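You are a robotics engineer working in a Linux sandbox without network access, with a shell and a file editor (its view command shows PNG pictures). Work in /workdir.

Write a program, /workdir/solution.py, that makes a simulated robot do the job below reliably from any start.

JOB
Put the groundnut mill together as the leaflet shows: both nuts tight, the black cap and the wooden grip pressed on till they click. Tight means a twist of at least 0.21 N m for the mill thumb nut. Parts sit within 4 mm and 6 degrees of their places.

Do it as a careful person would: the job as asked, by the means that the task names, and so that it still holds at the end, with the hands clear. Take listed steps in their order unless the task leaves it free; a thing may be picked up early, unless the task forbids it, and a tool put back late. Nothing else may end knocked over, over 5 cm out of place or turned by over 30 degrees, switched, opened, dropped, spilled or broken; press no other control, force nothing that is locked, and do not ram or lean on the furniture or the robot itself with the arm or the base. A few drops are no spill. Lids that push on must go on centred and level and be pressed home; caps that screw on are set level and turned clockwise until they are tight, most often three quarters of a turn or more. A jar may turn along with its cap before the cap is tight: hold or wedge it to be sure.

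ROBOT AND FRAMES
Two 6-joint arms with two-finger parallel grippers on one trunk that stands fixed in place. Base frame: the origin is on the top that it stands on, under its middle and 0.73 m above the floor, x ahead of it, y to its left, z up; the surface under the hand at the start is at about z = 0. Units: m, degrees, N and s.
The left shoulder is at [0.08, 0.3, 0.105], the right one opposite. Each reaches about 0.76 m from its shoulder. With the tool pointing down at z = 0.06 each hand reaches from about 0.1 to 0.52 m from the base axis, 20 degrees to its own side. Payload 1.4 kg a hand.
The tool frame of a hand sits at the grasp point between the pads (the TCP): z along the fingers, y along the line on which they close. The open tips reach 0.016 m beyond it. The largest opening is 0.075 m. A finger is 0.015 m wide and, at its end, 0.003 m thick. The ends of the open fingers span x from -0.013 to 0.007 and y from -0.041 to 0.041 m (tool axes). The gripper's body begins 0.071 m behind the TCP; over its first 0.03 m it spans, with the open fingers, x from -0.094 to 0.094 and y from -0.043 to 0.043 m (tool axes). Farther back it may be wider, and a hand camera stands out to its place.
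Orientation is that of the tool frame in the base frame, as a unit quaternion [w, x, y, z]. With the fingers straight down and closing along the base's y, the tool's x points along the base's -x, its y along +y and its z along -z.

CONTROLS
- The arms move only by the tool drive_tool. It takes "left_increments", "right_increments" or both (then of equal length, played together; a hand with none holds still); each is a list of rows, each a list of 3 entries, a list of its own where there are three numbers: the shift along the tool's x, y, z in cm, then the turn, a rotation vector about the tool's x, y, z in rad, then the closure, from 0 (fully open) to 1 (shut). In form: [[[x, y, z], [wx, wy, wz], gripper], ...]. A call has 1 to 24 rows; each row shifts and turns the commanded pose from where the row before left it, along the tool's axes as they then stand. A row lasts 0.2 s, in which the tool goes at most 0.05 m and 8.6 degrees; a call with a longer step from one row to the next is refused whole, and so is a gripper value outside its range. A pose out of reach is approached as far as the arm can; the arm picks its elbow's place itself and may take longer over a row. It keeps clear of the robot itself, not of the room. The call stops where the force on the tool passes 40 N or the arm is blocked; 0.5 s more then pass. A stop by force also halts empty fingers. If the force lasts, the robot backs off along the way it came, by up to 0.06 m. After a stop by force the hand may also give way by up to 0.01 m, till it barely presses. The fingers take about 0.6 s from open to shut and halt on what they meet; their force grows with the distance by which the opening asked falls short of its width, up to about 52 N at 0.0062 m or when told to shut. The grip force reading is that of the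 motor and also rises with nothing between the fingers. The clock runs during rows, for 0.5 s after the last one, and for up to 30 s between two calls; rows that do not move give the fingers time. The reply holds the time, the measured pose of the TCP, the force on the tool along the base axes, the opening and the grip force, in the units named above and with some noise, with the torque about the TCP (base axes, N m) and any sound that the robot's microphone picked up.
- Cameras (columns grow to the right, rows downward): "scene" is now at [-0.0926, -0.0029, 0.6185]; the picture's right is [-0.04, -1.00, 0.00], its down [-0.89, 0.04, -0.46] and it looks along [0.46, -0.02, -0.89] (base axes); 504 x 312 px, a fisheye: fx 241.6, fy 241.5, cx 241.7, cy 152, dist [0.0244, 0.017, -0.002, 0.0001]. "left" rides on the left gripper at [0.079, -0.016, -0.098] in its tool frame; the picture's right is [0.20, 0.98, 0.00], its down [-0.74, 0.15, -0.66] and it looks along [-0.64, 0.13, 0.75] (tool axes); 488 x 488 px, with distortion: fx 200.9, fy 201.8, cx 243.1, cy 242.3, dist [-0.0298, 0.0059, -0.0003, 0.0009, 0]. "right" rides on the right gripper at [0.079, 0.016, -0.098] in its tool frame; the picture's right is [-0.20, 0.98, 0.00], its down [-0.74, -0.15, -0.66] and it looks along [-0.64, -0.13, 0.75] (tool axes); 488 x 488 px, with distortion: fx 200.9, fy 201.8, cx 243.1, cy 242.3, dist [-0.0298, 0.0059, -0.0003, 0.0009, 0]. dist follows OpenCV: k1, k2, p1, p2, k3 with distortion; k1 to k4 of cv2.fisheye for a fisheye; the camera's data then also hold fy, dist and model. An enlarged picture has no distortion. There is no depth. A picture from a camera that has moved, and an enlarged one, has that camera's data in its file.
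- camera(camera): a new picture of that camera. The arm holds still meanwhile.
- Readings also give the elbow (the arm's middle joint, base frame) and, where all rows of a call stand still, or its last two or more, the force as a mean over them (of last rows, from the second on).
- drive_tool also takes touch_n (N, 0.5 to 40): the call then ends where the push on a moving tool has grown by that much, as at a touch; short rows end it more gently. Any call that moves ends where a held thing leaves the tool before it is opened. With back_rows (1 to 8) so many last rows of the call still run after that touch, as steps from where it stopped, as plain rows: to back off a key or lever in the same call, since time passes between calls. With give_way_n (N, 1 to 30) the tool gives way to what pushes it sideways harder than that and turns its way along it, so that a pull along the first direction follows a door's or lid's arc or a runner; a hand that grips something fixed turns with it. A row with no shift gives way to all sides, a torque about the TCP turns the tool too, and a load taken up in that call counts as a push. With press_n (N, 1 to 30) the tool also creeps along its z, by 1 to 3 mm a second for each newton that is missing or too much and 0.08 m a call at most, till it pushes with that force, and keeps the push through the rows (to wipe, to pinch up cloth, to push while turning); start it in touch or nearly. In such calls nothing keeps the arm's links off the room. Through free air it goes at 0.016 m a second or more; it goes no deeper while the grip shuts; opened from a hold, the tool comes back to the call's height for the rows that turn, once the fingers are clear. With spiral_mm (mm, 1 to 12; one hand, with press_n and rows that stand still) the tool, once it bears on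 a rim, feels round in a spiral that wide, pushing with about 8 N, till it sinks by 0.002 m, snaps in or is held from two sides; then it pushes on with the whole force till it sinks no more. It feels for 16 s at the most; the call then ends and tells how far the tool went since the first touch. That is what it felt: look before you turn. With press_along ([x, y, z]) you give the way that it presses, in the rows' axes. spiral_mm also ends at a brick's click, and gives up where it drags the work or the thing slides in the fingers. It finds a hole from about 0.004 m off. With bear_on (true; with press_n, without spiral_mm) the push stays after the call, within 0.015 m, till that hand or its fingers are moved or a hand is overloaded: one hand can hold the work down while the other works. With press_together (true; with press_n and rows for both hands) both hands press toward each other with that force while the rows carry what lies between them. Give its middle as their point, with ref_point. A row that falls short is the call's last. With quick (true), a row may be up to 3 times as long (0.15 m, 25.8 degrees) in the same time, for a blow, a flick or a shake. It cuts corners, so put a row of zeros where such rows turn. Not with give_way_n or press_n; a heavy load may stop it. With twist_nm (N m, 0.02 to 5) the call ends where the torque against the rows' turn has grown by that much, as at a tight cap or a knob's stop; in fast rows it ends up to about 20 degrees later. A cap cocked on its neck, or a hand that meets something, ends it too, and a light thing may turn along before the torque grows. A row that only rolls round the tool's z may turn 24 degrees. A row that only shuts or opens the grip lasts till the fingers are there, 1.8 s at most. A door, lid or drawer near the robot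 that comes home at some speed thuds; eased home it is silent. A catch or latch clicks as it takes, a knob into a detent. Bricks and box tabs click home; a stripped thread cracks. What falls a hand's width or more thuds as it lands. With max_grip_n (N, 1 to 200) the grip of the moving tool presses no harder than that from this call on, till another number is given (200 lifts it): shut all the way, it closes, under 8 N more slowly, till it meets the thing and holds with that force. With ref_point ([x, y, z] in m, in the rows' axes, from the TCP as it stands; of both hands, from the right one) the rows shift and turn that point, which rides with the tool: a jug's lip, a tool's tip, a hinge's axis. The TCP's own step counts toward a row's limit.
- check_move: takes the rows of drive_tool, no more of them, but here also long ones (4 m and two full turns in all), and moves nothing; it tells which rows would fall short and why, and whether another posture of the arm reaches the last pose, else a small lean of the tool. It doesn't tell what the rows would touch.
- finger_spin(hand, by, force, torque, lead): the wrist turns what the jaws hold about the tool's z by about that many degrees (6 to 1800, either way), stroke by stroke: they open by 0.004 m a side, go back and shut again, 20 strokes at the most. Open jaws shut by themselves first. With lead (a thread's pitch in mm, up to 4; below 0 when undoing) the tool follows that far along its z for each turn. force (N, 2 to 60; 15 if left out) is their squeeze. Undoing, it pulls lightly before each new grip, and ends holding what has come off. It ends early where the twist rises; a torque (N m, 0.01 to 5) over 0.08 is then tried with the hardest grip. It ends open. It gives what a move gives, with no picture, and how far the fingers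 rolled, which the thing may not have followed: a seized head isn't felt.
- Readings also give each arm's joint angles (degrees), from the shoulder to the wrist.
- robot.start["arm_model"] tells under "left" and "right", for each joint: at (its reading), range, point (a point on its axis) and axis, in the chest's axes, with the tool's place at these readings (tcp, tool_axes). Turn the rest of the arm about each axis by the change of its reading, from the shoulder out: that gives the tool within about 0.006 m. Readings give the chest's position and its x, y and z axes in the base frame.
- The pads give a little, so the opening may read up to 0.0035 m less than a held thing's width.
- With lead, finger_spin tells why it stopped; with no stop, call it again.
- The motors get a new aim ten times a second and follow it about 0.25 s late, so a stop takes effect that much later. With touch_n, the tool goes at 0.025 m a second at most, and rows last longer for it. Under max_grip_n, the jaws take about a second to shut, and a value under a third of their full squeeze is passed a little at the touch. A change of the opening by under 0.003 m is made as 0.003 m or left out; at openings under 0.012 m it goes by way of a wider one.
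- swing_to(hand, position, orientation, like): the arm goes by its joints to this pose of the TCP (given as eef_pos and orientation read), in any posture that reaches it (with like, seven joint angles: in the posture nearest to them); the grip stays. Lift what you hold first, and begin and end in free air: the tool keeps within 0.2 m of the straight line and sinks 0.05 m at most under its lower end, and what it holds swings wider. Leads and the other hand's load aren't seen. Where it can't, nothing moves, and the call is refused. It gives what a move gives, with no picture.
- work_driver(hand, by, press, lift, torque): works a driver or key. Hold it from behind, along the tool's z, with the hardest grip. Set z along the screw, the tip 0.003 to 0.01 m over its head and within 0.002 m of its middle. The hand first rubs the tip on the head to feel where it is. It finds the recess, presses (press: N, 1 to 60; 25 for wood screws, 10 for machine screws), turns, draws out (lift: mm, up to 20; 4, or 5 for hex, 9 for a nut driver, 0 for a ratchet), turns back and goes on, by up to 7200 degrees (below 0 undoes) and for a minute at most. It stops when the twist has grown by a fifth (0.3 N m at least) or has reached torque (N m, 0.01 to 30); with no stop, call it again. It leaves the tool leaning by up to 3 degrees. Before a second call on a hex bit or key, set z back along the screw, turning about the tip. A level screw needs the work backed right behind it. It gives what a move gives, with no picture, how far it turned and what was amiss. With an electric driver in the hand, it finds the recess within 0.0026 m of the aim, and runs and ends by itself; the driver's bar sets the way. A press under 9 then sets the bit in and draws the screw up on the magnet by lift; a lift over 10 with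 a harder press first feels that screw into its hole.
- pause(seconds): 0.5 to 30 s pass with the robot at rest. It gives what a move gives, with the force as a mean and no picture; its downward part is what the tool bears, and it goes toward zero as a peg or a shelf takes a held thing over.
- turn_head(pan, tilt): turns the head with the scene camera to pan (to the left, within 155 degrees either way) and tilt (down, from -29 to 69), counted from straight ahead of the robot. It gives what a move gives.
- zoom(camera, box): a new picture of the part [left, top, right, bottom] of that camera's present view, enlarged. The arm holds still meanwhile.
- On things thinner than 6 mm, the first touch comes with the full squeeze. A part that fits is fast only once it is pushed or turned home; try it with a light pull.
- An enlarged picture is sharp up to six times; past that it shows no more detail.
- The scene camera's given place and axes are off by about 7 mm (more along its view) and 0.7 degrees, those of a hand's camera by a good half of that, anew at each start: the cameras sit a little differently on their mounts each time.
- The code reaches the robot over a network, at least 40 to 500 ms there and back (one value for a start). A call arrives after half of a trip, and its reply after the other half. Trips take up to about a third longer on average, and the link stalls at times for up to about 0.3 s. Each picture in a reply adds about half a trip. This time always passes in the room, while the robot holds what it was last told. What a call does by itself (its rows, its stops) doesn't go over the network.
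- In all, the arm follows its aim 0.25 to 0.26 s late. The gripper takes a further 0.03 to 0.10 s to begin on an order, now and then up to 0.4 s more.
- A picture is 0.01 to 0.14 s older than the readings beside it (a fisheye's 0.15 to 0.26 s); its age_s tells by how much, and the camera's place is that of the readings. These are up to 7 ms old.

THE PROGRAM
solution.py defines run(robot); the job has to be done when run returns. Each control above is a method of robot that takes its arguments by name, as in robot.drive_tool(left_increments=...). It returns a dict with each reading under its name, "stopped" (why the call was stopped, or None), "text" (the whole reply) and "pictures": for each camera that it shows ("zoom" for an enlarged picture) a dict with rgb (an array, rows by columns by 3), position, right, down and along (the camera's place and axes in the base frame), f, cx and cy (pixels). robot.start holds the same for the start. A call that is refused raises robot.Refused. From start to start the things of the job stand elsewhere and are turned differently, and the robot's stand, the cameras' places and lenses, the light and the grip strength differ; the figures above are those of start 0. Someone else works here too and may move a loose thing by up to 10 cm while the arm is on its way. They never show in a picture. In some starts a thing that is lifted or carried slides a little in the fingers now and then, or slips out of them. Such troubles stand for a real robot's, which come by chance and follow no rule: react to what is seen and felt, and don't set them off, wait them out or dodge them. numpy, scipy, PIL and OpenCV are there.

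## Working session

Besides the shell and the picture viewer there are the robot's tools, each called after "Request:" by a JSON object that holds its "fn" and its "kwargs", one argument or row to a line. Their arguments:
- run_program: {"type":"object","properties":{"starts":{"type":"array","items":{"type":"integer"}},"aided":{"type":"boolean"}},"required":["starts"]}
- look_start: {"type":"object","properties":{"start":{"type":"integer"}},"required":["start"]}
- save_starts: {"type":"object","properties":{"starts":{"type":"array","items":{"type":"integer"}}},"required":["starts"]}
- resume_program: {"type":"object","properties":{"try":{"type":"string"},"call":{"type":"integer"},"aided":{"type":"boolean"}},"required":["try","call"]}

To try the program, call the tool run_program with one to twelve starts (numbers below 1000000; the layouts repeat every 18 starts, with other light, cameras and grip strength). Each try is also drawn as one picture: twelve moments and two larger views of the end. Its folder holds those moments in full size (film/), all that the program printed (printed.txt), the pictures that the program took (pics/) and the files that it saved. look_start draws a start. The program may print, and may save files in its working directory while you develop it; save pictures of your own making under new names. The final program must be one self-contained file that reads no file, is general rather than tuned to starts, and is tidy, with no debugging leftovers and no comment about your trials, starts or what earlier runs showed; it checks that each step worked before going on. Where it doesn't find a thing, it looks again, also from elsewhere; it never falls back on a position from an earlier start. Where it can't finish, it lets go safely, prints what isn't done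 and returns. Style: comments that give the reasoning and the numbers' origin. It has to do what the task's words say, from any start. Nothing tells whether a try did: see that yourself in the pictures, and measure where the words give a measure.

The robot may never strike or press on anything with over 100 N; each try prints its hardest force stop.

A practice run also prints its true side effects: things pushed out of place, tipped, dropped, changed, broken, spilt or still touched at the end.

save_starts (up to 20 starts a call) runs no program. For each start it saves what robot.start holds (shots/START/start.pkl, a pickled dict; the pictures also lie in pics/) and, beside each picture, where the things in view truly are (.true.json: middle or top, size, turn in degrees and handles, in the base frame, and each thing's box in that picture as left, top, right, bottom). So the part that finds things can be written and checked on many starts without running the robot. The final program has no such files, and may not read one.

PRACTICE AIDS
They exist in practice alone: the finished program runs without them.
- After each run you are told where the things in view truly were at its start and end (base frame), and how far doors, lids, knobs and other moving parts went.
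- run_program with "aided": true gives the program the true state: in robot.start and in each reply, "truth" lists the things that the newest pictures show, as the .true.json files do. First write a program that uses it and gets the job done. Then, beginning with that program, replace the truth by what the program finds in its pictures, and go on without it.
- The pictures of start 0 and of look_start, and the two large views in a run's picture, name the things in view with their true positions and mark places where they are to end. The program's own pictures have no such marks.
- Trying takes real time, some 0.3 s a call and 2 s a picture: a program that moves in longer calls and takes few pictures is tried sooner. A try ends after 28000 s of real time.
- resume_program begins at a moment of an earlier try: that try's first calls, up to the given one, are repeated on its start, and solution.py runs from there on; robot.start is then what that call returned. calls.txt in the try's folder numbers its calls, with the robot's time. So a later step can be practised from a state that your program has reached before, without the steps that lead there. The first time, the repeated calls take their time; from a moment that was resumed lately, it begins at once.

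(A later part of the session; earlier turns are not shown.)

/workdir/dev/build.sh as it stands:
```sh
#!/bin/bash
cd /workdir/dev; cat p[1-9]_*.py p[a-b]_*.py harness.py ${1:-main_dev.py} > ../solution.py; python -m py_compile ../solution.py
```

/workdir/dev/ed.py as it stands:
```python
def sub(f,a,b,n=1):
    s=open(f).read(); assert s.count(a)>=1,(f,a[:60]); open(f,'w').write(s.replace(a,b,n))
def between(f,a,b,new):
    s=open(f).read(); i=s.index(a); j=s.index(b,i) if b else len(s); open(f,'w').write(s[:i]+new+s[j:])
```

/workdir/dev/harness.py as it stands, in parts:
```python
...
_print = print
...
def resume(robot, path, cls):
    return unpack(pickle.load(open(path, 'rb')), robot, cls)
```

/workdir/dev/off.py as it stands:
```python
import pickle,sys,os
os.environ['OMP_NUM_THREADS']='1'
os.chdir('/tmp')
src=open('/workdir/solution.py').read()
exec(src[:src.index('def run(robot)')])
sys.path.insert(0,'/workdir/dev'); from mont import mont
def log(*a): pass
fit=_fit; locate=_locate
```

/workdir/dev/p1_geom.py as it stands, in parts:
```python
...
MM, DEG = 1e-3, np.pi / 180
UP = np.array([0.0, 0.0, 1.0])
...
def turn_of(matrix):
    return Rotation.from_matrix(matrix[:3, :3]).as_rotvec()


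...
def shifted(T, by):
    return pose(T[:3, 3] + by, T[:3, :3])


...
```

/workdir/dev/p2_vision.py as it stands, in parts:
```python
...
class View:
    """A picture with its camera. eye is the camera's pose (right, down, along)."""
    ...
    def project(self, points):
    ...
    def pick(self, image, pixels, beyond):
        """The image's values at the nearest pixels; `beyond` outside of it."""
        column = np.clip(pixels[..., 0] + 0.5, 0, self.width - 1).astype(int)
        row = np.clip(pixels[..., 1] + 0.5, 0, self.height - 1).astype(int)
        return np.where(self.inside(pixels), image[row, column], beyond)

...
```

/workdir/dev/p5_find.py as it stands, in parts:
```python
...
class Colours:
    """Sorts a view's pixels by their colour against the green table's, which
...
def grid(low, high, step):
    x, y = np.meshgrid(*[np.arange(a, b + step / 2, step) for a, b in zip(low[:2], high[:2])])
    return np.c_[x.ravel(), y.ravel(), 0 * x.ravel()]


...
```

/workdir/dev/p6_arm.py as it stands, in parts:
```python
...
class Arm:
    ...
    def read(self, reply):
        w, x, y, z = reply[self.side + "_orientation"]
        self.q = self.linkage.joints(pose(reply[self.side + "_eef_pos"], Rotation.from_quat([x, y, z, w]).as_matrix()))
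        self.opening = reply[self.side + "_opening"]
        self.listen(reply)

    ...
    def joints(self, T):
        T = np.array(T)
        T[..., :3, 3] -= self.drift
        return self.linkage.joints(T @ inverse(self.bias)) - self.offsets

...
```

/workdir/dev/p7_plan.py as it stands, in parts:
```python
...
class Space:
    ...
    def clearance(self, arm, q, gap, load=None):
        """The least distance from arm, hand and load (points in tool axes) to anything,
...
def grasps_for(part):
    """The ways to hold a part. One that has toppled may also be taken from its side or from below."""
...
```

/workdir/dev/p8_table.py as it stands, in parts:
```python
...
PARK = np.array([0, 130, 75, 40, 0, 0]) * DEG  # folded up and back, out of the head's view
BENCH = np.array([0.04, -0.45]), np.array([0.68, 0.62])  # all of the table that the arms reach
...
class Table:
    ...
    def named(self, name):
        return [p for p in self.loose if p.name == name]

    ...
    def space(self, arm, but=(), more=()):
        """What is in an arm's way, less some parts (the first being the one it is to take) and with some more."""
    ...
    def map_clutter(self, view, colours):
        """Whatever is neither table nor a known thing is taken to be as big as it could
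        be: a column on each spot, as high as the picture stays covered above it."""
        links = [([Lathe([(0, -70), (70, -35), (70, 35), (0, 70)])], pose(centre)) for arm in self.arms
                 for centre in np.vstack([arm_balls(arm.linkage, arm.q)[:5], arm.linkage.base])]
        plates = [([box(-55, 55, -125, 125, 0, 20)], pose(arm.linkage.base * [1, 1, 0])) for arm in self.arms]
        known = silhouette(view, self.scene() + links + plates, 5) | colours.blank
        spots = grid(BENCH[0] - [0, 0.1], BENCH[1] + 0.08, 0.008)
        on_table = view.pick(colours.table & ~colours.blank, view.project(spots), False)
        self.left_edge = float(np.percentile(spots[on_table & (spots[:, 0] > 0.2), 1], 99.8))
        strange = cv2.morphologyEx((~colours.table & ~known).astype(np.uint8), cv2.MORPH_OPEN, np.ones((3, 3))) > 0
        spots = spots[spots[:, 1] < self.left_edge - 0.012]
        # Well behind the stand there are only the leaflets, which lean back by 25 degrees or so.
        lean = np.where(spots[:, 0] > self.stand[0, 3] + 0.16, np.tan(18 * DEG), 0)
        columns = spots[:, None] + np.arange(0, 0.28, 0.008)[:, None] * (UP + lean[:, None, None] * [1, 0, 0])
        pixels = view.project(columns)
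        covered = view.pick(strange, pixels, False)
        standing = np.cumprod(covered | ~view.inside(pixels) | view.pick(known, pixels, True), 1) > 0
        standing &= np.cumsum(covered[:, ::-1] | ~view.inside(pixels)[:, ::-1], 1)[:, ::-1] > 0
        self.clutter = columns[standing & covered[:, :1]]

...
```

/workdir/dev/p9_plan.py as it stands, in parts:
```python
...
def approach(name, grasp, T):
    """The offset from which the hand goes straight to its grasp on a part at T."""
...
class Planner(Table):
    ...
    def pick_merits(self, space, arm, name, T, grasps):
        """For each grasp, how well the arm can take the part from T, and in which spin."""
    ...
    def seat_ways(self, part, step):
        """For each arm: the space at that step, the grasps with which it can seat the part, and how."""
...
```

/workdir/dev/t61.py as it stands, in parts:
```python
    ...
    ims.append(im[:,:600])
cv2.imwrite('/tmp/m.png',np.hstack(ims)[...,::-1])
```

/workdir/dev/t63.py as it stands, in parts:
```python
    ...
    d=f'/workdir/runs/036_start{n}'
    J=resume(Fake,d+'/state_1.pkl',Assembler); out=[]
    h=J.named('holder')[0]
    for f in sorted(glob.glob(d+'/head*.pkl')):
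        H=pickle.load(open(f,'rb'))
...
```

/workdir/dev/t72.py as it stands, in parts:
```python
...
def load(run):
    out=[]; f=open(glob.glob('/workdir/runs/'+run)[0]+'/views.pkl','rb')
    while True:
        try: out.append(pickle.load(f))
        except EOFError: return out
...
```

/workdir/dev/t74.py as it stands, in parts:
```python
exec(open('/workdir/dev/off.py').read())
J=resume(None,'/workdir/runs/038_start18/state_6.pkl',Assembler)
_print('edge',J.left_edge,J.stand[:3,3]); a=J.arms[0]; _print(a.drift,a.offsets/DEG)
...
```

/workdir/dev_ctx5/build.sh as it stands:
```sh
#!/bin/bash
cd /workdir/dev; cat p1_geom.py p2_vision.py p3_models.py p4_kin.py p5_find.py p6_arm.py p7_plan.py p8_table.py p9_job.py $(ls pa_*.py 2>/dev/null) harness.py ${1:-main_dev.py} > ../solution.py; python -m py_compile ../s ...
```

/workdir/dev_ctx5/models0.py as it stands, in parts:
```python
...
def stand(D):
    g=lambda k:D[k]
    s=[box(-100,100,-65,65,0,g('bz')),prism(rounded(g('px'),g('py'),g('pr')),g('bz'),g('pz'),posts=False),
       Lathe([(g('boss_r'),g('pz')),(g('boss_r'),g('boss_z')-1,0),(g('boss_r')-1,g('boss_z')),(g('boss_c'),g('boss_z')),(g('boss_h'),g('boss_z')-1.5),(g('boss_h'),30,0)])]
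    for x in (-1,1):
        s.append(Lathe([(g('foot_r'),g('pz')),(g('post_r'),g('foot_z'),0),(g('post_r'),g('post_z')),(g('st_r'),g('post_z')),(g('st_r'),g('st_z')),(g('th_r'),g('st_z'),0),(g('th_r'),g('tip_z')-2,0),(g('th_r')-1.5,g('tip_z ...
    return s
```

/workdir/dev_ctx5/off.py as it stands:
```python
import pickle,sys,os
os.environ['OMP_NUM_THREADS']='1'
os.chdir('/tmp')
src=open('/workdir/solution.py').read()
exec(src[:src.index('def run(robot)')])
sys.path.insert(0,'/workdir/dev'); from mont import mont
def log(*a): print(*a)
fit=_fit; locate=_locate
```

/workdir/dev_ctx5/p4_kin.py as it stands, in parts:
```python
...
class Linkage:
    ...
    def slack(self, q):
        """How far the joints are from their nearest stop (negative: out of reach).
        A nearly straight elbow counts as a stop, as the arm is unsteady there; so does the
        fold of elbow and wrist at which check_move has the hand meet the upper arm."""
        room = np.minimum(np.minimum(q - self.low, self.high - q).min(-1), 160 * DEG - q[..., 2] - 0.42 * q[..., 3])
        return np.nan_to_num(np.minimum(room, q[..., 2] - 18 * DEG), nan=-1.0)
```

```bash
cd /workdir/dev; cat > t75.py <<'E'
exec(open('/workdir/dev/off.py').read())
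import glob
ims=[]
for r in sorted(glob.glob('/workdir/runs/03[68]_start*')):
    try:
        J=resume(None,r+'/state_1.pkl',Assembler)
    except Exception as e:
        _print(r,e); continue
    f=sorted(glob.glob(r+'/head*.pkl'))[0]
    d=pickle.load(open(f,'rb')); E=J.head.eye
    v=View(dict(rgb=d['rgb'],f=d['focal'][0],fy=d['focal'][1],cx=d['centre'][0],cy=d['centre'][1],right=E[:3,0],down=E[:3,1],along=E[:3,2],position=E[:3,3]))
    c=Colours(v)
    spots = grid(BENCH[0] - [0, 0.1], BENCH[1] + 0.08, 0.008)
    on=v.pick(c.table & ~c.blank, v.project(spots), False)
    nx=len(np.unique(spots[:,0])); on=on.reshape(-1,nx); ys=spots[::nx,1]; xs=spots[:nx,0]
    share=on[:,(xs>0.2)&(xs<0.5)].mean(1)
    _print(r[-14:], 'edge %.3f'%J.left_edge, 'stand+337 %.3f'%(J.stand[1,3]+.337), ' '.join('%d'%(s*9.99) for s in share[ys>0.25]).replace(' ',''))
    if r.endswith('038_start18'): cv2.imwrite('/tmp/m.png',np.vstack([v.rgb,np.repeat(c.table[...,None]*np.uint8(255),3,2)])[::2,::2,::-1])
E
python t75.py
```

```text
ns/036_start10 edge 0.610 stand+337 0.607 334444444421144458898667899999766656666777788000000000000
ns/036_start14 edge 0.610 stand+337 0.612 444455554344555555889999999975442212222334458900000000000
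ns/036_start15 edge 0.410 stand+337 0.410 886567665555556789999000000000000000000000000000000000000
ns/036_start16 edge 0.602 stand+337 0.600 444344444444444588999999986432222222333446990000000000000
uns/036_start2 edge 0.402 stand+337 0.400 666556666789999999970000000000000000000000000000000000000
uns/036_start3 edge 0.450 stand+337 0.450 999998887755445432235667790000000000000000000000000000000
uns/036_start4 edge 0.354 stand+337 0.352 221002346799990000000000000000000000000000000000000000000
uns/036_start8 edge 0.410 stand+337 0.411 555554444556788999999000000000000000000000000000000000000
ns/038_start18 edge 0.682 stand+337 0.343 332101123458000000000000000000000000000000000000000000500
ns/038_start19 edge 0.362 stand+337 0.360 543344455777771000000000000000000000000000000000000000000
ns/038_start24 edge 0.402 stand+337 0.402 667654455666677777890000000000000000000000000000000000000
ns/038_start25 edge 0.386 stand+337 0.388 875554422245567999100000000000000000000000000000000000000
ns/038_start27 edge 0.354 stand+337 0.357 223221122234580000000000000000000000000000000000000000000
ns/038_start29 edge 0.698 stand+337 0.343 456677899999400000000000000000000000000000000000000000004
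ns/038_start30 edge 0.410 stand+337 0.408 998755444344445568995000000000000000000000000000000000000
ns/038_start31 edge 0.458 stand+337 0.459 999999996444454344444579999000000000000000000000000000000
ns/038_start32 edge 0.618 stand+337 0.617 344455554434455555888899999997543222323334457880000000000
ns/038_start35 edge 0.394 stand+337 0.394 544455545556666899900000000000000000000000000000000000000
```

View /tmp/m.png

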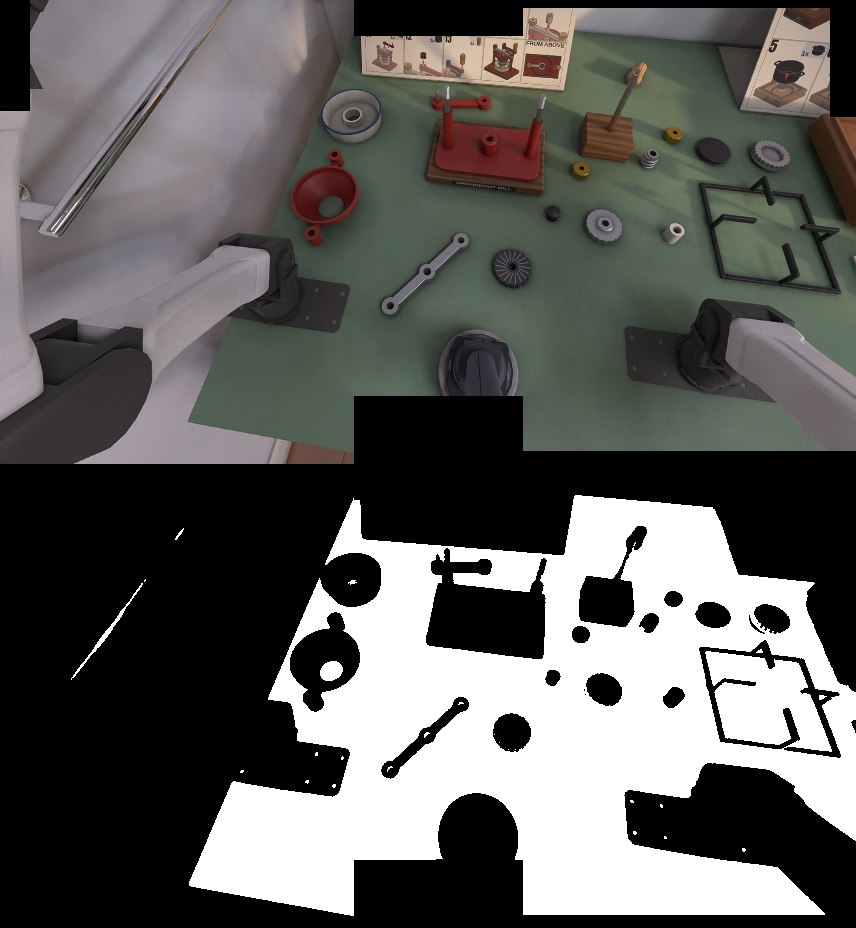

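```bash
cd /workdir/dev; cat > e6.py <<'E'
from ed import *
sub('p8_table.py','''        self.left_edge = float(np.percentile(spots[on_table & (spots[:, 0] > 0.2), 1], 99.8))
''','''        # The table ends at the first wide gap in its green; the rail beyond it mirrors some, too.
        rows, counts = np.unique(spots[on_table & (spots[:, 0] > 0.2) & (spots[:, 1] > 0), 1], return_counts=True)
        rows = rows[counts > 4]
        self.left_edge = float(rows[np.argmax(np.r_[np.diff(rows), 1] > 0.04)])
''')
E
python e6.py; ./build.sh; cat >> t75.py <<'E'
    J.arms[0].q=PARK.copy();J.arms[1].q=PARK.copy(); J.map_clutter(v,c); _print('    new %.3f'%J.left_edge)
E
python t75.py | cut -c1-42 | paste - -
```

```text
ns/036_start10 edge 0.610 stand+337 0.607 	    new 0.610
ns/036_start14 edge 0.610 stand+337 0.612 	    new 0.610
ns/036_start15 edge 0.410 stand+337 0.410 	    new 0.410
ns/036_start16 edge 0.602 stand+337 0.600 	    new 0.602
uns/036_start2 edge 0.402 stand+337 0.400 	    new 0.402
uns/036_start3 edge 0.450 stand+337 0.450 	    new 0.450
uns/036_start4 edge 0.354 stand+337 0.352 	    new 0.354
uns/036_start8 edge 0.410 stand+337 0.411 	    new 0.410
ns/038_start18 edge 0.682 stand+337 0.343 	    new 0.338
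ns/038_start19 edge 0.362 stand+337 0.360 	    new 0.362
ns/038_start24 edge 0.402 stand+337 0.402 	    new 0.402
ns/038_start25 edge 0.386 stand+337 0.388 	    new 0.394
ns/038_start27 edge 0.354 stand+337 0.357 	    new 0.354
ns/038_start29 edge 0.698 stand+337 0.343 	    new 0.346
ns/038_start30 edge 0.410 stand+337 0.408 	    new 0.410
ns/038_start31 edge 0.458 stand+337 0.459 	    new 0.458
ns/038_start32 edge 0.618 stand+337 0.617 	    new 0.618
ns/038_start35 edge 0.394 stand+337 0.394 	    new 0.394
```

```bash
cd /workdir/dev; cat plan17.py; W=220 ./lg 038_start32 1 200 'drive|sag|learn' | tail -30
```

```text
# offline: survey + plan every layout with teleporting arms
exec(open('/workdir/dev/off.py').read())
import glob, time, multiprocessing as mp
cv2.setNumThreads(1)
ALL=[0,1,2,3,4,6,7,8,9,10,11,12,13,14,15,16,17]
class Fake:
    def __init__(s,n): s.start=pickle.load(open(f'/workdir/shots/{n}/start.pkl','rb'))
def make(n):
    L=pickle.load(open(glob.glob(f'/workdir/runs/00[89]_start{n}/log.pkl')[0],'rb'))
    J=Assembler(Fake(n))
    J.head=View(L['wide']); J.head_view=lambda p=None: View(stitched(L['tiles']),J.head.eye)
    for a in J.arms: a.q=PARK.copy()
    J.survey(); return J
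f = lambda T: 'h%.0f t%.0f' % (np.arctan2(-T[0, 1], T[1, 1]) / DEG, np.arccos(-T[2, 2]) / DEG)
def go(J,arm,goal,gap):
    if is_tucked(arm): arm.q=PARK.copy()
    goal=arm.joints(goal) if np.ndim(goal)==2 else goal
    nodes=J.space(arm).route(arm,goal,gap,J.load_points(arm)); arm.q=goal; return len(nodes)
def do(J,part,m,out):
    t=time.time(); arm=m.arm; other=J.arms[arm is J.arms[0]]; legs=[]
    try:
        if not is_parked(other): legs.append(go(J,other,PARK,WIDEST))
        if at_foot(other,part): other.q=tucking(other)[-1]; legs.append(' TUCK')
        part.T=m.source; way=approach(part.name,m.grasp,part.T)
        legs.append(go(J,arm,shifted(part.T@m.grasp.start,1.3*way),m.grasp.gap))
        J.hold=Hold(arm,part,m.grasp,inverse(m.grasp.tool)); arm.q=arm.joints(shifted(part.T@m.grasp.start,0.058*UP))
        if m.seat:
            legs.append(go(J,arm,J.hold.tool_for(m.at(m.seat.top+15*MM,m.twist)),m.grasp.width))
        else:
            legs.append(go(J,arm,J.hold.tool_for(shifted(m.target,0.035*UP)),m.grasp.width))
    except Trouble as e: legs.append('!! '+str(e))
    if m.seat:
        part.T=m.at(m.seat.height); J.loose.remove(part); J.fitted.append(part); arm.q=arm.joints(m.at(m.seat.top+12*MM,m.twist)@m.grasp.tool)
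    else:
        part.T=m.target; part.reach=1.0; part.staged+=1; arm.q=arm.joints(shifted(m.target@m.grasp.tool,approach(part.name,m.grasp,m.target)))
    J.hold=None
    if m.merit<0.35 or not m.seat or part.name in('grip','crank') or any(isinstance(l,str) for l in legs): out.append(f"{part.name[:7]}:{arm.side[0]}{'' if m.seat else '>'}{' '+f(m.target@m.grasp.tool) if m.seat and part.name in('grip',) else ''}{' skew%.0f'%(length(turn_of(inverse(m.grasp.start)@m.grasp.tool))/DEG) if np.abs(m.grasp.start-m.grasp.tool).max()>1e-6 else ''} {m.merit:.2f}"+''.join(l for l in legs if isinstance(l,str))+(' (%.0fs)'%(time.time()-t) if time.time()-t>5 else ''))
def job(n):
    out=[]; t0=time.process_time()
    try:
        J=make(n); out.append('missing %s'%[k for k in KINDS if k!='plate' and J.missing(k)>0])
        for step in range(13):
            if step==2 and J.missing('grip'): J.loose.append(Part('grip',pickle.load(open('/workdir/runs/029_start0/state_12.pkl','rb'))['loose'][-1][1])); print(J.loose[-1].middle)
            for part,m in iter(J.early_move,None): out.append('EARLY'); do(J,part,m,out)
            while len(J.fitted)==step:
                part=J.named(SEATS[step].name)[0]; do(J,part,J.choose_move(part,step),out)
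            if step==CAP:
                while abs(J.astray)>2.5*DEG:
                    a,tools=J.best_fork(32,8); out+=['fork %s %.0f'%(a.side[0],J.astray/DEG)]*bool(abs(J.astray)>0.15)
                    hub=J.fitted[CRANK].T[:3,3]; J.fitted[CRANK].T=turned_about(J.fitted[CRANK].T,swing(*((T[:3,3]-hub)*[1,1,0] for T in tools[[0,-1]])),hub)
            if step==9: J.fitted[1].T=upright(J.fitted[1].T[:3,3],np.random.default_rng(n).uniform(0,1.05))
            if SEATS[step].name=='nut':
                a,tools=J.widest_swivel(J.fitted[step]); out+=[f'swivel {a.side[0]} {len(tools)*7}']*(len(tools)<10)
        J.fitted[CRANK].T=J.stand@DROOPING; a,c=J.best_clamp()
        J.fitted[CRANK].T=turned_about(J.fitted[CRANK].T,0.1*UP,J.stand[:3,3]); b,tools=J.best_fork(57,28.4)
        o=J.arms[a is J.arms[0]]
        go(J,o,PARK,WIDEST); go(J,a,J.stand @ DROOPING @ c @ pose((0, 0, -0.06)),WIDEST)
    except Exception as e: out.append('FAIL '+str(e))
    _print(n,'cpu %.0f'%(time.process_time()-t0),' | '.join(out),flush=True)
if __name__=='__main__':
    mp.Pool(2).map(job,[int(a) for a in sys.argv[1:]] or ALL,1)
[51] see_hold spindle sup 0.74 d [-0.09 0.5 -0.1 ] r [ 0.13 -0.22 -0.11]
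[52] travel left q [-2. 97. 84. 66. -6. 3.] t 4.8
[53] get_bearings stand sup 0.72 d [0.87 1.24 0.9 ] r [-0.02 -0.15 0.22]
[54] see_hold spindle sup 0.60 d [0.93 0.31 0.05] r [-0.09 -0.61 0.06]
[54] OBS spindle [ 1.4 2.86 75.94] lean [-0.5 -0.79] yaw -10.1 TRUE [405, 272, 169] yaw -60 tilt 1
[59] get_bearings stand sup 0.71 d [ 0.22 -0.6 -0.29] r [-0.04 0.08 0.06]
[60] see_hold spindle sup 0.61 d [ 0.92 0.36 -0.05] r [ 0.04 -0.44 -0.03]
[60] OBS spindle [-0.49 -0.68 65.44] lean [0.4 0.77] yaw -9.4 TRUE [405, 271, 158] yaw -59 tilt 1
[62] get_bearings stand sup 0.73 d [-0.28 -0.61 -0.27] r [-0.04 -0.01 -0.1 ]
[63] see_hold spindle sup 0.54 d [ 1.14 0.33 -0.14] r [-0.11 -0.59 0.08]
[63] OBS spindle [-0.15 0.05 55.35] lean [1.91 0.54] yaw -9.3 TRUE [407, 271, 148] yaw -59 tilt 2
[65] get_bearings stand sup 0.73 d [-0.24 -0.81 0.3 ] r [ 0.26 -0.09 -0.13]
[66] see_hold spindle sup 0.55 d [0.97 0.35 0.11] r [ 0. -0.13 0. ]
[66] OBS spindle [-0.99 0.63 31. ] lean [0.89 0.31] yaw -9.7 TRUE [405, 271, 124] yaw -59 tilt 1
[66] LOWERED True -1.0
[70] travel left q [ -4. 100. 71. 88. -1. -4.] t 2.1
[71] get_bearings stand sup 0.70 d [-0.74 0.37 -0.94] r [-0.13 0.08 0.26]
[71] RISE spindle -0.2 sup 0.69 TRUE [405, 270, 124] yaw -59 tilt 0
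[71] #### saved 2 cpu 34
[71] TROUBLE no arm can bring the lower burr from where it lies 
[71] TROUBLE no arm can bring the lower burr from where it lies 
[71] TROUBLE no arm can bring the lower burr from where it lies 
[71] TROUBLE no arm can bring the lower burr from where it lies 
[71] TROUBLE no arm can bring the lower burr from where it lies 
[71] TROUBLE no arm can bring the lower burr from where it lies 
[71] TROUBLE no arm can bring the lower burr from where it lies 
[71] TROUBLE no arm can bring the lower burr from where it lies 
[71] TROUBLE no arm can bring the lower burr from where it lies 
[71] TROUBLE no arm can bring the lower burr from where it lies 
[71] Traceback (most recent call last):
```

```bash
cd /workdir/dev; grep -E "SURVEY|TAKE|TRUTH" /workdir/runs/038_start32/log.txt | cut -c1-700;  grep -E "TAKE" /workdir/runs/036_start14/log.txt | head -5| cut -c1-300; cat > t76.py <<'E'
exec(open('/workdir/dev/off.py').read())
J=resume(None,'/workdir/runs/038_start32/state_2.pkl',Assembler)
p=J.named('lower burr')[0]; _print(p.middle, J.stand[:3,3], [a.linkage.base for a in J.arms])
G=grasps_for(p)
for a in J.arms:
    _print(a.side, a.drift*1000, a.offsets/DEG, turn_of(a.bias)/DEG)
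    sp=J.space(a,[p]); picks,src=J.pick_merits(sp,a,p.name,p.T,G)
    _print(np.array(picks).reshape(-1,3).T)
    i=np.argmax(picks); T=src[i]@G[i].start
    tools=np.array([shifted(T,s*approach(p.name,G[i],src[i])) for s in (0,.6,1.3)]+[shifted(T,.058*UP)])
    q=a.joints(tools); _print(q/DEG, a.linkage.slack(q)/DEG, sp.clearance(a,np.nan_to_num(q),G[i].gap)*1000)
w=J.seat_ways(p,2); _print([(x[0].side,x[3]) for x in w])
E
python t76.py
```

```text
[14] SURVEY [391.19 280.06] [('holder', [500, 37]), ('bowl', [378, 525]), ('hopper', [197, 504]), ('crank', [525, 282]), ('bridge', [244, 191]), ('nut', [334, 48]), ('nut', [384, 109]), ('grip', [593, -54]), ('upper burr', [328, -26]), ('lower burr', [151, 301]), ('collar', [492, 160]), ('worm', [289, 319]), ('cap', [309, 99]), ('spindle', [500, 37])]
[14] TRUTH [('paste bowl', [393, 515, 17], 0), ('mill spindle', [513, 26, 100], 0), ('lower burr', [164, 291, 8], 0), ('upper burr', [340, -36, 11], 0), ('feed worm', [302, 309, 17], 0), ('mill hopper', [211, 494, 26], 0), ('bridge bar', [258, 181, 7], 0), ('spacer collar', [506, 150, 15], 0), ('mill crank', [539, 272, 21], 0), ('mill thumb nut', [398, 99, 10], 0), ('mill thumb nut', [347, 38, 10], 0), ('spindle cap', [322, 89, 10], 0), ('crank grip', [607, -64, 14], 87)]
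[14] === TAKE bowl left merit 0.42 at [378.31 525.2   16.99] head 40 tilt 22 -> head -10 tilt 22 pt [ 0.  0. 18.] twist 0 skew 0 SEAT
[41] === TAKE spindle left merit 0.93 at [500.17  36.74  99.5 ] head -36 tilt 39 -> head -10 tilt 39 pt [  0.   0. 125.] twist 0 skew 0 SEAT
[14] === TAKE bowl left merit 0.42 at [389.05 520.3   17.  ] head 30 tilt 22 -> head -10 tilt 22 pt [ 0.  0. 18.] twist 0 skew 0 SEAT
[44] === TAKE spindle left merit 0.93 at [507.87  31.38  99.46] head -36 tilt 39 -> head -10 tilt 39 pt [  0.   0. 125.] twist 0 skew 0 SEAT
[73] === TAKE lower burr right merit 0.28 at [160.51 297.41   7.49] head 100 tilt 43 -> head 70 tilt 43 pt [0. 0. 9.] twist 0 skew 0 [200.  50.]
[97] === TAKE lower burr left merit 0.98 at [200.   50.    7.5] head -60 tilt 28 -> head -10 tilt 28 pt [0. 0. 9.] twist 0 skew 0 SEAT
[128] === TAKE upper burr left merit 0.98 at [335.26 -30.04  10.48] head -50 tilt 28 -> head -10 tilt 28 pt [0. 0. 9.] twist 0 skew 0 SEAT
[0.15 0.3  0.01] [0.39 0.28 0.  ] [array([0.06, 0.3 , 0.06]), array([ 0.06, -0.3 ,  0.06])]
left [-17.44   4.93   2.13] [ 0.1   0.31  0.07 -0.57  1.21  3.47] [ 0.04 -0.14  0.09]
[[-0.39 -0.6  -1.16 -1.66 -1.61 -1.63 -1.74 -1.92]
 [-0.37 -0.6  -1.16 -1.58 -1.55 -1.61 -1.74 -1.95]
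 [-0.43 -0.59 -1.15 -1.57 -1.51 -1.53 -1.64 -1.81]]
[[-25.11  98.67 129.23  74.02   5.15  20.66]
 [-25.11 101.   126.41  79.16   5.15  20.66]
 [-25.11 103.12 122.82  84.88   5.15  20.66]
 [-25.11 104.51 119.4   89.69   5.15  20.66]] [-0.32  0.34  1.53  2.93] [-25.71 -24.85 -17.17 -13.39]
right [0. 0. 0.] [0. 0. 0. 0. 0. 0.] [0. 0. 0.]
[[-6.03 -6.03 -6.03 -6.03 -6.03 -6.03 -0.43 -0.43]
 [-6.03 -6.03 -6.03 -6.03 -6.03 -6.03 -0.17 -0.17]
 [-6.03 -6.03 -6.03 -6.03 -6.03 -6.03 -0.7  -0.58]]
[[ 77.79  37.76  46.85  40.1   14.95 -16.62]
 [ 77.79  38.47  43.92  43.75  14.95 -16.62]
 [ 77.79  38.86  39.71  48.34  14.95 -16.62]
 [ 77.79  38.72  35.39  52.53  14.95 -16.62]] [28.85 25.92 21.71 17.39] [1.73 3.73 5.21 6.36]
[('left', array([0.13, 0.13, 0.13, 1.  , 1.  , 1.  , 1.  , 1.  , 1.  , 1.  , 1.  , 1.  , 1.  , 1.  , 1.  ]))]
```

```bash
cd /workdir/runs; grep -h "TAKE spindle" 03[3-8]*/log.txt | cut -c1-140; cd ../dev; W=200 ./lg 038_start25 48 100 'sag|learn' | cut -c1-190 | head -80
```

```text
[39] === TAKE spindle left merit 0.94 at [523.34  28.07  99.49] head -30 tilt 55 -> head 0 tilt 55 pt [  0.   0. 125.] twist 0 SEAT
[54] === TAKE spindle left merit 0.95 at [507.92  31.41  99.46] head -36 tilt 55 -> head -10 tilt 55 pt [  0.   0. 145.] twist 0 SEAT
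[43] === TAKE spindle left merit 0.95 at [ 450.17 -168.51   99.47] head -48 tilt 55 -> head -30 tilt 55 pt [  0.   0. 125.] twist 0 SEAT
[49] === TAKE spindle left merit 0.98 at [441.45  57.56  99.47] head -29 tilt 28 -> head 0 tilt 28 pt [  0.   0. 125.] twist 0 SEAT
[40] === TAKE spindle right merit 0.95 at [ 465.72 -217.     99.47] head 12 tilt 34 -> head 50 tilt 34 pt [  0.   0. 125.] twist 0 SEAT
[40] === TAKE spindle right merit 0.95 at [499.63 -85.64  99.45] head 25 tilt 55 -> head 50 tilt 55 pt [  0.   0. 145.] twist 0 SEAT
[39] === TAKE spindle right merit 0.98 at [ 476.64 -180.31   99.48] head 12 tilt 28 -> head 50 tilt 28 pt [  0.   0. 145.] twist 0 SEAT
[72] === TAKE spindle right merit 0.95 at [ 533.96 -115.35   99.47] head 24 tilt 55 -> head 50 tilt 55 pt [  0.   0. 145.] twist 0 SEAT
[43] === TAKE spindle left merit 0.92 at [523.47  28.2   99.5 ] head -30 tilt 39 -> head 0 tilt 39 pt [  0.   0. 125.] twist 0 skew 0 SEAT
[44] === TAKE spindle left merit 0.93 at [507.87  31.38  99.46] head -36 tilt 39 -> head -10 tilt 39 pt [  0.   0. 125.] twist 0 skew 0 SEAT
[42] === TAKE spindle right merit 0.92 at [ 450.46 -168.59   99.46] head 22 tilt 39 -> head 50 tilt 39 pt [  0.   0. 125.] twist 0 skew 0 SE
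[58] === TAKE spindle left merit 0.98 at [441.65  57.66  99.46] head -29 tilt 28 -> head 0 tilt 28 pt [  0.   0. 125.] twist 0 skew 0 SEAT
[51] === TAKE spindle right merit 0.95 at [ 465.87 -216.96   99.46] head 12 tilt 34 -> head 50 tilt 34 pt [  0.   0. 125.] twist 0 skew 0 SE
[39] === TAKE spindle right merit 0.90 at [499.55 -85.64  99.49] head 25 tilt 45 -> head 50 tilt 45 pt [  0.   0. 125.] twist 0 skew 0 SEAT
[53] === TAKE spindle right merit 0.98 at [ 476.24 -180.19   99.48] head 12 tilt 28 -> head 50 tilt 28 pt [  0.   0. 125.] twist 0 skew 0 SE
[70] === TAKE spindle right merit 0.92 at [ 534.07 -115.26   99.44] head 24 tilt 39 -> head 50 tilt 39 pt [  0.   0. 125.] twist 0 skew 0 SE
[40] === TAKE spindle right merit 1.00 at [ 419.95 -187.78   99.46] head 18 tilt 22 -> head 18 tilt 22 pt [  0.   0. 125.] twist 0 skew 0 [ 
[68] === TAKE spindle left merit 0.42 at [208.49 -96.43   5.  ] head -116 tilt 8 -> head -40 tilt 98 pt [  0.   0. 125.] twist 0 skew 0 SEAT
[66] === TAKE spindle right merit 0.99 at [ 526.31 -104.22   99.47] head 24 tilt 34 -> head 24 tilt 34 pt [  0.   0. 125.] twist 0 skew 0 [ 
[94] === TAKE spindle right merit 0.41 at [128.55  65.45   5.03] head 140 tilt 8 -> head 41 tilt 98 pt [  0.   0. 125.] twist 0 skew 0 SEAT
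[39] === TAKE spindle right merit 0.99 at [488.96 -64.69  99.45] head 26 tilt 34 -> head 26 tilt 34 pt [  0.   0. 125.] twist 0 skew 0 [488.
[43] === TAKE spindle right merit 1.00 at [ 535.83 -143.72   99.43] head 20 tilt 34 -> head 20 tilt 34 pt [  0.   0. 125.] twist 0 skew 0 [ 
[68] === TAKE spindle left merit 0.50 at [286.96  34.96   5.  ] head -54 tilt 8 -> head -20 tilt 98 pt [  0.   0. 125.] twist 0 skew 0 SEAT
[77] === TAKE spindle right merit 0.32 at [286.96  34.96   5.  ] head -53 tilt 8 -> head 40 tilt 98 pt [  0.   0. 125.] twist 0 skew 0 SEAT
[44] === TAKE spindle right merit 0.98 at [ 429.59 -204.6    99.44] head 18 tilt 28 -> head 50 tilt 28 pt [  0.   0. 125.] twist 0 skew 0 SE
[42] === TAKE spindle right merit 0.98 at [ 451.5  -193.57   99.47] head 10 tilt 28 -> head 50 tilt 28 pt [  0.   0. 125.] twist 0 skew 0 SE
[40] === TAKE spindle right merit 0.92 at [ 539.19 -149.04   99.45] head 20 tilt 39 -> head 50 tilt 39 pt [  0.   0. 125.] twist 0 skew 0 SE
[52] === TAKE spindle right merit 0.95 at [ 534.56 -135.92   99.48] head 21 tilt 34 -> head 49 tilt 34 pt [  0.   0. 125.] twist 0 skew 0 SE
[43] === TAKE spindle right merit 0.98 at [ 376.01 -244.3    99.48] head 7 tilt 28 -> head 50 tilt 28 pt [  0.   0. 125.] twist 0 skew 0 SEA
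[45] === TAKE spindle right merit 0.98 at [ 446.86 -285.95   99.47] head 2 tilt 28 -> head 39 tilt 28 pt [  0.   0. 125.] twist 0 skew 0 SEA
[43] === TAKE spindle right merit 0.93 at [ 532.33 -111.95   99.45] head 23 tilt 39 -> head 50 tilt 39 pt [  0.   0. 125.] twist 0 skew 0 SE
[49] === TAKE spindle right merit 0.89 at [476.3  -48.41  99.46] head 35 tilt 45 -> head 49 tilt 45 pt [  0.   0. 125.] twist 0 skew 0 SEAT
[41] === TAKE spindle left merit 0.93 at [500.17  36.74  99.5 ] head -36 tilt 39 -> head -10 tilt 39 pt [  0.   0. 125.] twist 0 skew 0 SEAT
[44] === TAKE spindle right merit 0.95 at [ 502.98 -114.93   99.47] head 24 tilt 34 -> head 50 tilt 34 pt [  0.   0. 125.] twist 0 skew 0 SE
[48] get_bearings stand sup 0.63 d [-0.17 -0.94 0.78] r [ 0.08 -0.2 -0.15]
[48] see_hold bowl sup 0.70 d [-1.2 0.05 -0.64] r [-0.42 0.23 0.17]
[48] OBS bowl [ 1.19 -0.35 30.33] lean [-0.15 0.34] yaw -31.2 TRUE [407, 70, 47] yaw -88 tilt 0
[48] LOWERED True -1.7
[49] drive l 1 [406.8 77.8 49.3] F [0 1 0] M [-0.04 -0.01 0.04] o 48.1 g 0 
[50] drive l 6 [407.7 76.4 90. ] F [ 0 -1 -3] M [-0.1 -0.03 0.03] o 48.1 g 0 
[51] drive l 13 [351.4 114.2 258.3] F [ 4 -2 5] M [-0.05 -0.08 0.05] o 48.1 g 0 
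[51] travel left q [-32. 85. 57. 89. -1. -1.] t 2.3
[52] get_bearings stand sup 0.64 d [-1.06 0.75 -0.5 ] r [ 0.25 -0.56 -0.23]
[52] RISE bowl -0.3 sup 0.84 TRUE [407, 70, 47] yaw -88 tilt 0
[52] #### saved 1 cpu 24
[52] === TAKE spindle right merit 0.95 at [ 534.56 -135.92 99.48] head 21 tilt 34 -> head 49 tilt 34 pt [ 0. 0. 125.] twist 0 skew 0 SEAT
[53] drive l 21 [298.9 304.6 530.9] F [-1 -1 -4] M [-0.06 0.11 0.07] o 48.1 g 0 
[53] travel left q [ 1. 130. 76. 40. 0. 0.] t 3.7
[54] drive r 21 [364.3 -0.7 258.2] F [-4 -5 -4] M [ 0.08 -0.03 0.09] o 75.1 g 0 
[54] travel right q [45. 66. 32. 92. -1. 0.] t 3.1
[55] get_bearings stand sup 0.58 d [-9.01 20.23 0.49] r [ 1.54 1.83 -0.74]
[55] get_bearings stand sup 0.58 d [-0.04 -0.01 0.07] r [-0.01 0.01 -0.01]
[56] drive r 12 [ 496.2 -130.4 189.7] F [5 3 2] M [-0.1 0.06 -0.01] o 28.5 g 0 
[56] travel right q [20. 66. 50. 72. 3. 1.] t 3.7
[57] sight holder sup 0.83 d [ 0.38 -0.04 -2.64] r [-0.03 -0.08 -0.08]
[57] see_lean peg sup 0.60 d [0.03 0.02 0.12] r [-0.29 0.63 0. ]
[58] drive r 4 [ 510.4 -128.4 169.1] F [-9 -3 -4] M [0.05 0.13 0.03] o 28.5 g 0 
[59] sight holder sup 0.83 d [ 0.22 0.13 -0.53] r [-0.19 0.01 0.03]
[59] see_lean peg sup 0.64 d [0. 0.03 0.13] r [-0.05 0.19 -0. ]
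[60] drive r 5 {'touch_n': 25} [ 527.5 -120.2 142.7] F [-9 -3 -4] M [-0.07 0.08 -0.06] o 28.5 g 0 
[61] sight holder sup 0.83 d [-0.85 3.03 0.42] r [-0.06 0.04 0.22]
[61] see_lean peg sup 0.71 d [-0.01 0. 0.25] r [ 0.17 -0.21 -0. ]
[62] drive r 2 [ 528.6 -115.8 141.3] F [-9 -4 -4] M [-0.03 -0.01 -0.03] o 28.5 g 0 
[63] drive r 2 [ 526.5 -116.3 138.4] F [6 1 2] M [-0.06 0.11 -0.03] o 28.5 g 0 
[64] drive r 2 [ 528.1 -116.1 141. ] F [6 2 2] M [-0.02 0.08 -0.03] o 28.5 g 0 
[65] drive r 2 [ 526.2 -116.3 138.6] F [10 2 2] M [-0.04 0.1 -0.05] o 28.5 g 0 
[66] drive r 1 [ 526.6 -116.1 139.9] F [-2 -2 0] M [ 0.03 -0.02 -0.06] o 8.9 g 54 
[67] drive r 7 [ 526.1 -116.2 197.6] F [-9 -4 -9] M [ 0.08 -0.14 -0.06] o 8.9 g 54 
[68] see_hold spindle sup 0.67 d [ 0.61 -0.71 -0.44] r [-0.25 0.89 0.17]
[69] drive r 15 [403.4 54.1 209. ] F [3 0 3] M [-0.18 -0.14 -0.01] o 8.9 g 54 
[69] travel right q [45. 54. 27. 84. 2. -3.] t 6.2
[70] get_bearings stand sup 0.59 d [-2.61 2.63 2.05] r [ 0.59 0.54 -0.13]
[70] get_bearings stand sup 0.59 d [-0.01 0. 0.01] r [-0. 0. -0.01]
[71] see_hold spindle sup 0.57 d [ 2.74 -0.48 -1.05] r [ 0.58 -0.17 -0.37]
[71] OBS spindle [ 7.73 -18.21 72.15] lean [-2.68 2.47] yaw 49.2 TRUE [410, 54, 132] yaw -69 tilt 3
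[72] drive r 3 [407.6 59.9 204. ] F [7 2 8] M [-0.65 -0.29 0.01] o 9.2 g 54 
[73] drive r 2 [408.8 63.2 203.8] F [-4 -9 -4] M [-0.71 -0.54 -0.07] o 9.2 g 54 
[74] drive r 2 [386.2 80.6 204.5] F [-7 -6 -7] M [-0.11 0.01 0.01] o 8.9 g 54 
[75] drive r 2 [401. 70.9 206.5] F [-3 -3 -2] M [-0.01 -0.1 -0.03] o 8.9 g 54 
[76] get_bearings stand sup 0.54 d [ 1.32 -0.72 -0.27] r [-0.18 0.27 -0.3 ]
[77] see_hold spindle sup 0.42 d [ 1.4 0.37 -0.73] r [ 0.79 -0.41 -0.24]
[77] see_hold spindle sup 0.62 d [-4.71 0.38 -6.78] r [-0.22 8.26 0.2 ]
[77] see_hold spindle sup 0.63 d [5.19 0.26 4.65] r [-0.31 8.42 0.1 ]
[77] see_hold spindle sup 0.42 d [5.26 0.59 2.91] r [ 1.66 -0.84 0.75]
[77] OBS spindle [-20.18 2.3 78.42] lean [8.31 1.77] yaw 49.0 TRUE [391, 74, 130] yaw -64 tilt 10
[78] drive r 4 [401.2 74.7 200.9] F [4 6 8] M [ 0.02 0.44 -0.01] o 8.9 g 54 
[79] drive r 3 [403.5 71.9 199.4] F [-2 0 8] M [ 0.23 0.41 -0.01] o 8.9 g 54 
[80] drive r 2 [405.5 67.9 198.4] F [ 0 6 12] M [ 0.2 0.5 -0.08] o 9.2 g 54 
[81] drive r 2 [405.7 64.9 197.3] F [-2 3 10] M [ 0.41 0.42 -0.07] o 9.2 g 54 
[82] get_bearings stand sup 0.54 d [ 2.81 -3.69 -3.56] r [-1.04 0.31 -0.49]
[82] get_bearings stand sup 0.54 d [ 0.02 0.01 -0. ] r [-0. 0.01 -0. ]
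[83] see_hold spindle sup 0.38 d [ 1.17 -0.06 -2.05] r [-0.71 0.44 0.63]
[83] see_hold spindle sup 0.41 d [6.89 0.29 2.49] r [-0.77 1.88 0.73]
[83] see_hold spindle sup 0.30 d [14.36 0.68 8.25] r [ 1.8 -8.13 1.77]
[83] see_hold spindle sup 0.34 d [-1.89 1.05 -0.38] r [ 0.92 -15.31 -0.9 ]
[83] OBS spindle [-2.15 12.16 73.97] lean [ 0.33 -4.66] yaw 48.7 TRUE [394, 70, 126] yaw -70 tilt 11
[84] drive r 3 [408. 71.3 195.4] F [-4 0 10] M [ 0.61 0.62 -0.1 ] o 9.2 g 54 
[85] drive r 3 [408.1 72. 194.7] F [-4 1 13] M [ 0.74 0.67 -0.12] o 9.2 g 54 
[86] drive r 2 [410.9 62.7 192.4] F [-1 7 17] M [ 0.62 0.67 -0.16] o 9.2 g 54 
[87] drive r 2 [409.5 61.9 191.7] F [ 1 5 19] M [ 0.55 0.75 -0.06] o 9.2 g 54 
[88] get_bearings stand sup 0.65 d [-1.18 -1.82 -4.44] r [-0.81 0.03 0.21]
[88] get_bearings stand sup 0.65 d [ 0.01 0. -0.01] r [-0. 0.01 -0.01]
[89] see_hold spindle sup 0.41 d [ 1.45 -0.14 -1.18] r [-1.16 2.92 1.1 ]
[89] see_hold spindle sup 0.43 d [-2.34 0.04 -3.45] r [-0.35 1.79 0.34]
[89] see_hold spindle sup 0.60 d [-3.41 -0.48 2.2 ] r [-1.26 14.05 1.8 ]
[89] see_hold spindle sup 0.35 d [-4.48 0.06 1.88] r [ 1.18 -11.98 0. ]
[89] OBS spindle [-14.75 -10.64 76.04] lean [9.78 6.29] yaw 48.7 TRUE [399, 65, 126] yaw -73 tilt 14
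[90] drive r 5 [411.9 60. 185.4] F [-2 4 14] M [ 0.37 0.54 -0.15] o 9.2 g 54 
[91] drive r 2 [410.5 59.7 185.6] F [ 2 8 12] M [ 0.49 -0.03 -0.19] o 8.9 g 54 
[92] drive r 2 [403. 59.6 183.8] F [ 3 7 16] M [ 0.29 0. -0.1 ] o 8.9 g 54 
[93] drive r 2 [400.1 60.7 183.5] F [ 4 5 17] M [0.18 0.01 0. ] o 8.9 g 54 
[94] get_bearings stand sup 0.68 d [-0.84 2.08 -0.44] r [-0.35 0.17 0.11]
[95] see_hold spindle sup 0.24 d [ 1. -0.87 0.09] r [ 0.48 0.44 -0.73]
[95] see_hold spindle sup 0.37 d [10.13 1.39 -6.77] r [ 3.84 -16.55 -3.39]
```

```bash
cd /workdir/runs; for f in $(grep -l "TAKE spindle.*145" 03*/log.txt); do echo $f; grep -A60 "TAKE spindle.*145" $f | grep -E "TAKE|g 5|OBS" | head -5 | cut -c1-170; done; cd ../dev; cat slips; ./slips 2>&1 | tail -40
```

```text
033_start14/log.txt
[54] === TAKE spindle left merit 0.95 at [507.92  31.41  99.46] head -36 tilt 55 -> head -10 tilt 55 pt [  0.   0. 145.] twist 0 SEAT
[70]   OBS spindle [-1.14 -1.64 78.49] lean [-0.33 -0.17] yaw -10.5 TRUE [401, 269, 172] yaw -60 tilt 3
[75]   OBS spindle [ 1.53  1.06 66.03] lean [-0.65 -0.  ] yaw -10.5 TRUE [403, 271, 159] yaw -60 tilt 3
[79]   OBS spindle [-0.83  1.07 64.4 ] lean [-0.5  -0.11] yaw -10.3 TRUE [401, 271, 158] yaw -60 tilt 3
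033_start3/log.txt
[40] === TAKE spindle right merit 0.95 at [499.63 -85.64  99.45] head 25 tilt 55 -> head 50 tilt 55 pt [  0.   0. 145.] twist 0 SEAT
[58]   OBS spindle [-0.31  0.72 70.01] lean [-0.25  0.06] yaw 50.8 TRUE [403, 119, 164] yaw -69 tilt 2
[63]   OBS spindle [-0.05  1.14 66.21] lean [ 0.05 -0.49] yaw 49.4 TRUE [403, 119, 160] yaw -71 tilt 2
033_start4/log.txt
[39] === TAKE spindle right merit 0.98 at [ 476.64 -180.31   99.48] head 12 tilt 28 -> head 50 tilt 28 pt [  0.   0. 145.] twist 0 SEAT
[52]    drive r 1  [ 475.4 -172.8  158. ] F [-7 -1  1] M [-0.01 -0.07  0.04] o 9.0 g 58  
[53]    drive r 7  [ 470.3 -174.6  212.9] F [-8 -2 -7] M [ 0.06 -0.1   0.05] o 9.0 g 58  
[55]    drive r 16  [351.9  31.8 229.3] F [-6 -6 -7] M [ 0.06 -0.06 -0.09] o 9.0 g 58  
[56]   OBS spindle [-1.7  -1.46 76.65] lean [0.56 0.36] yaw 49.6 TRUE [354, 19, 170] yaw -50 tilt 0
033_start8/log.txt
[72] === TAKE spindle right merit 0.95 at [ 533.96 -115.35   99.47] head 24 tilt 55 -> head 50 tilt 55 pt [  0.   0. 145.] twist 0 SEAT
[84]    drive r 1  [ 526.5 -119.3  151.7] F [-6 -3 -1] M [-0.02 -0.1  -0.02] o 9.0 g 51  
[85]    drive r 7  [ 524.2 -120.2  205.8] F [-5 -2 -4] M [-0.05 -0.09  0.02] o 9.0 g 51  
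[87]    drive r 16  [405.   70.6 223.7] F [6 6 3] M [-0.06  0.13 -0.01] o 9.0 g 51  
[88]   OBS spindle [ 5.13  4.14 74.98] lean [-1.43 -1.11] yaw 50.9 TRUE [404, 69, 168] yaw -69 tilt 1
#!/usr/bin/env python
# slips RUNPREFIX : every loss of a part, where it happened and how the part lay afterwards
import sys,glob,re
N={'bowl':'paste bowl','spindle':'mill spindle','worm':'feed worm','hopper':'mill hopper','bridge':'bridge bar','collar':'spacer collar','crank':'mill crank','nut':'mill thumb nut','cap':'spindle cap','grip':'crank grip'}
for d in sorted(sum((glob.glob('/workdir/runs/'+a+'*') for a in sys.argv[1:]),[])):
    L=open(d+'/log.txt').read().split('\n'); part=None
    for i,l in enumerate(L):
        m=re.search(r'=== TAKE (.*?) (left|right)',l)
        if m: part=m[1]
        if 'drive' in l and 'left the tool' in l:
            nxt=next((x for x in L[i:] if ' TRUTH ' in x),'')
            pos=re.search(r'\[([^\[\]]*)\] F',l)[1].split()
            print(d[-12:],l.split()[0],part,'at',[round(float(p)) for p in pos],'->',re.findall("'%s', ([^)]*)\\)"%N.get(part,part),nxt))
```

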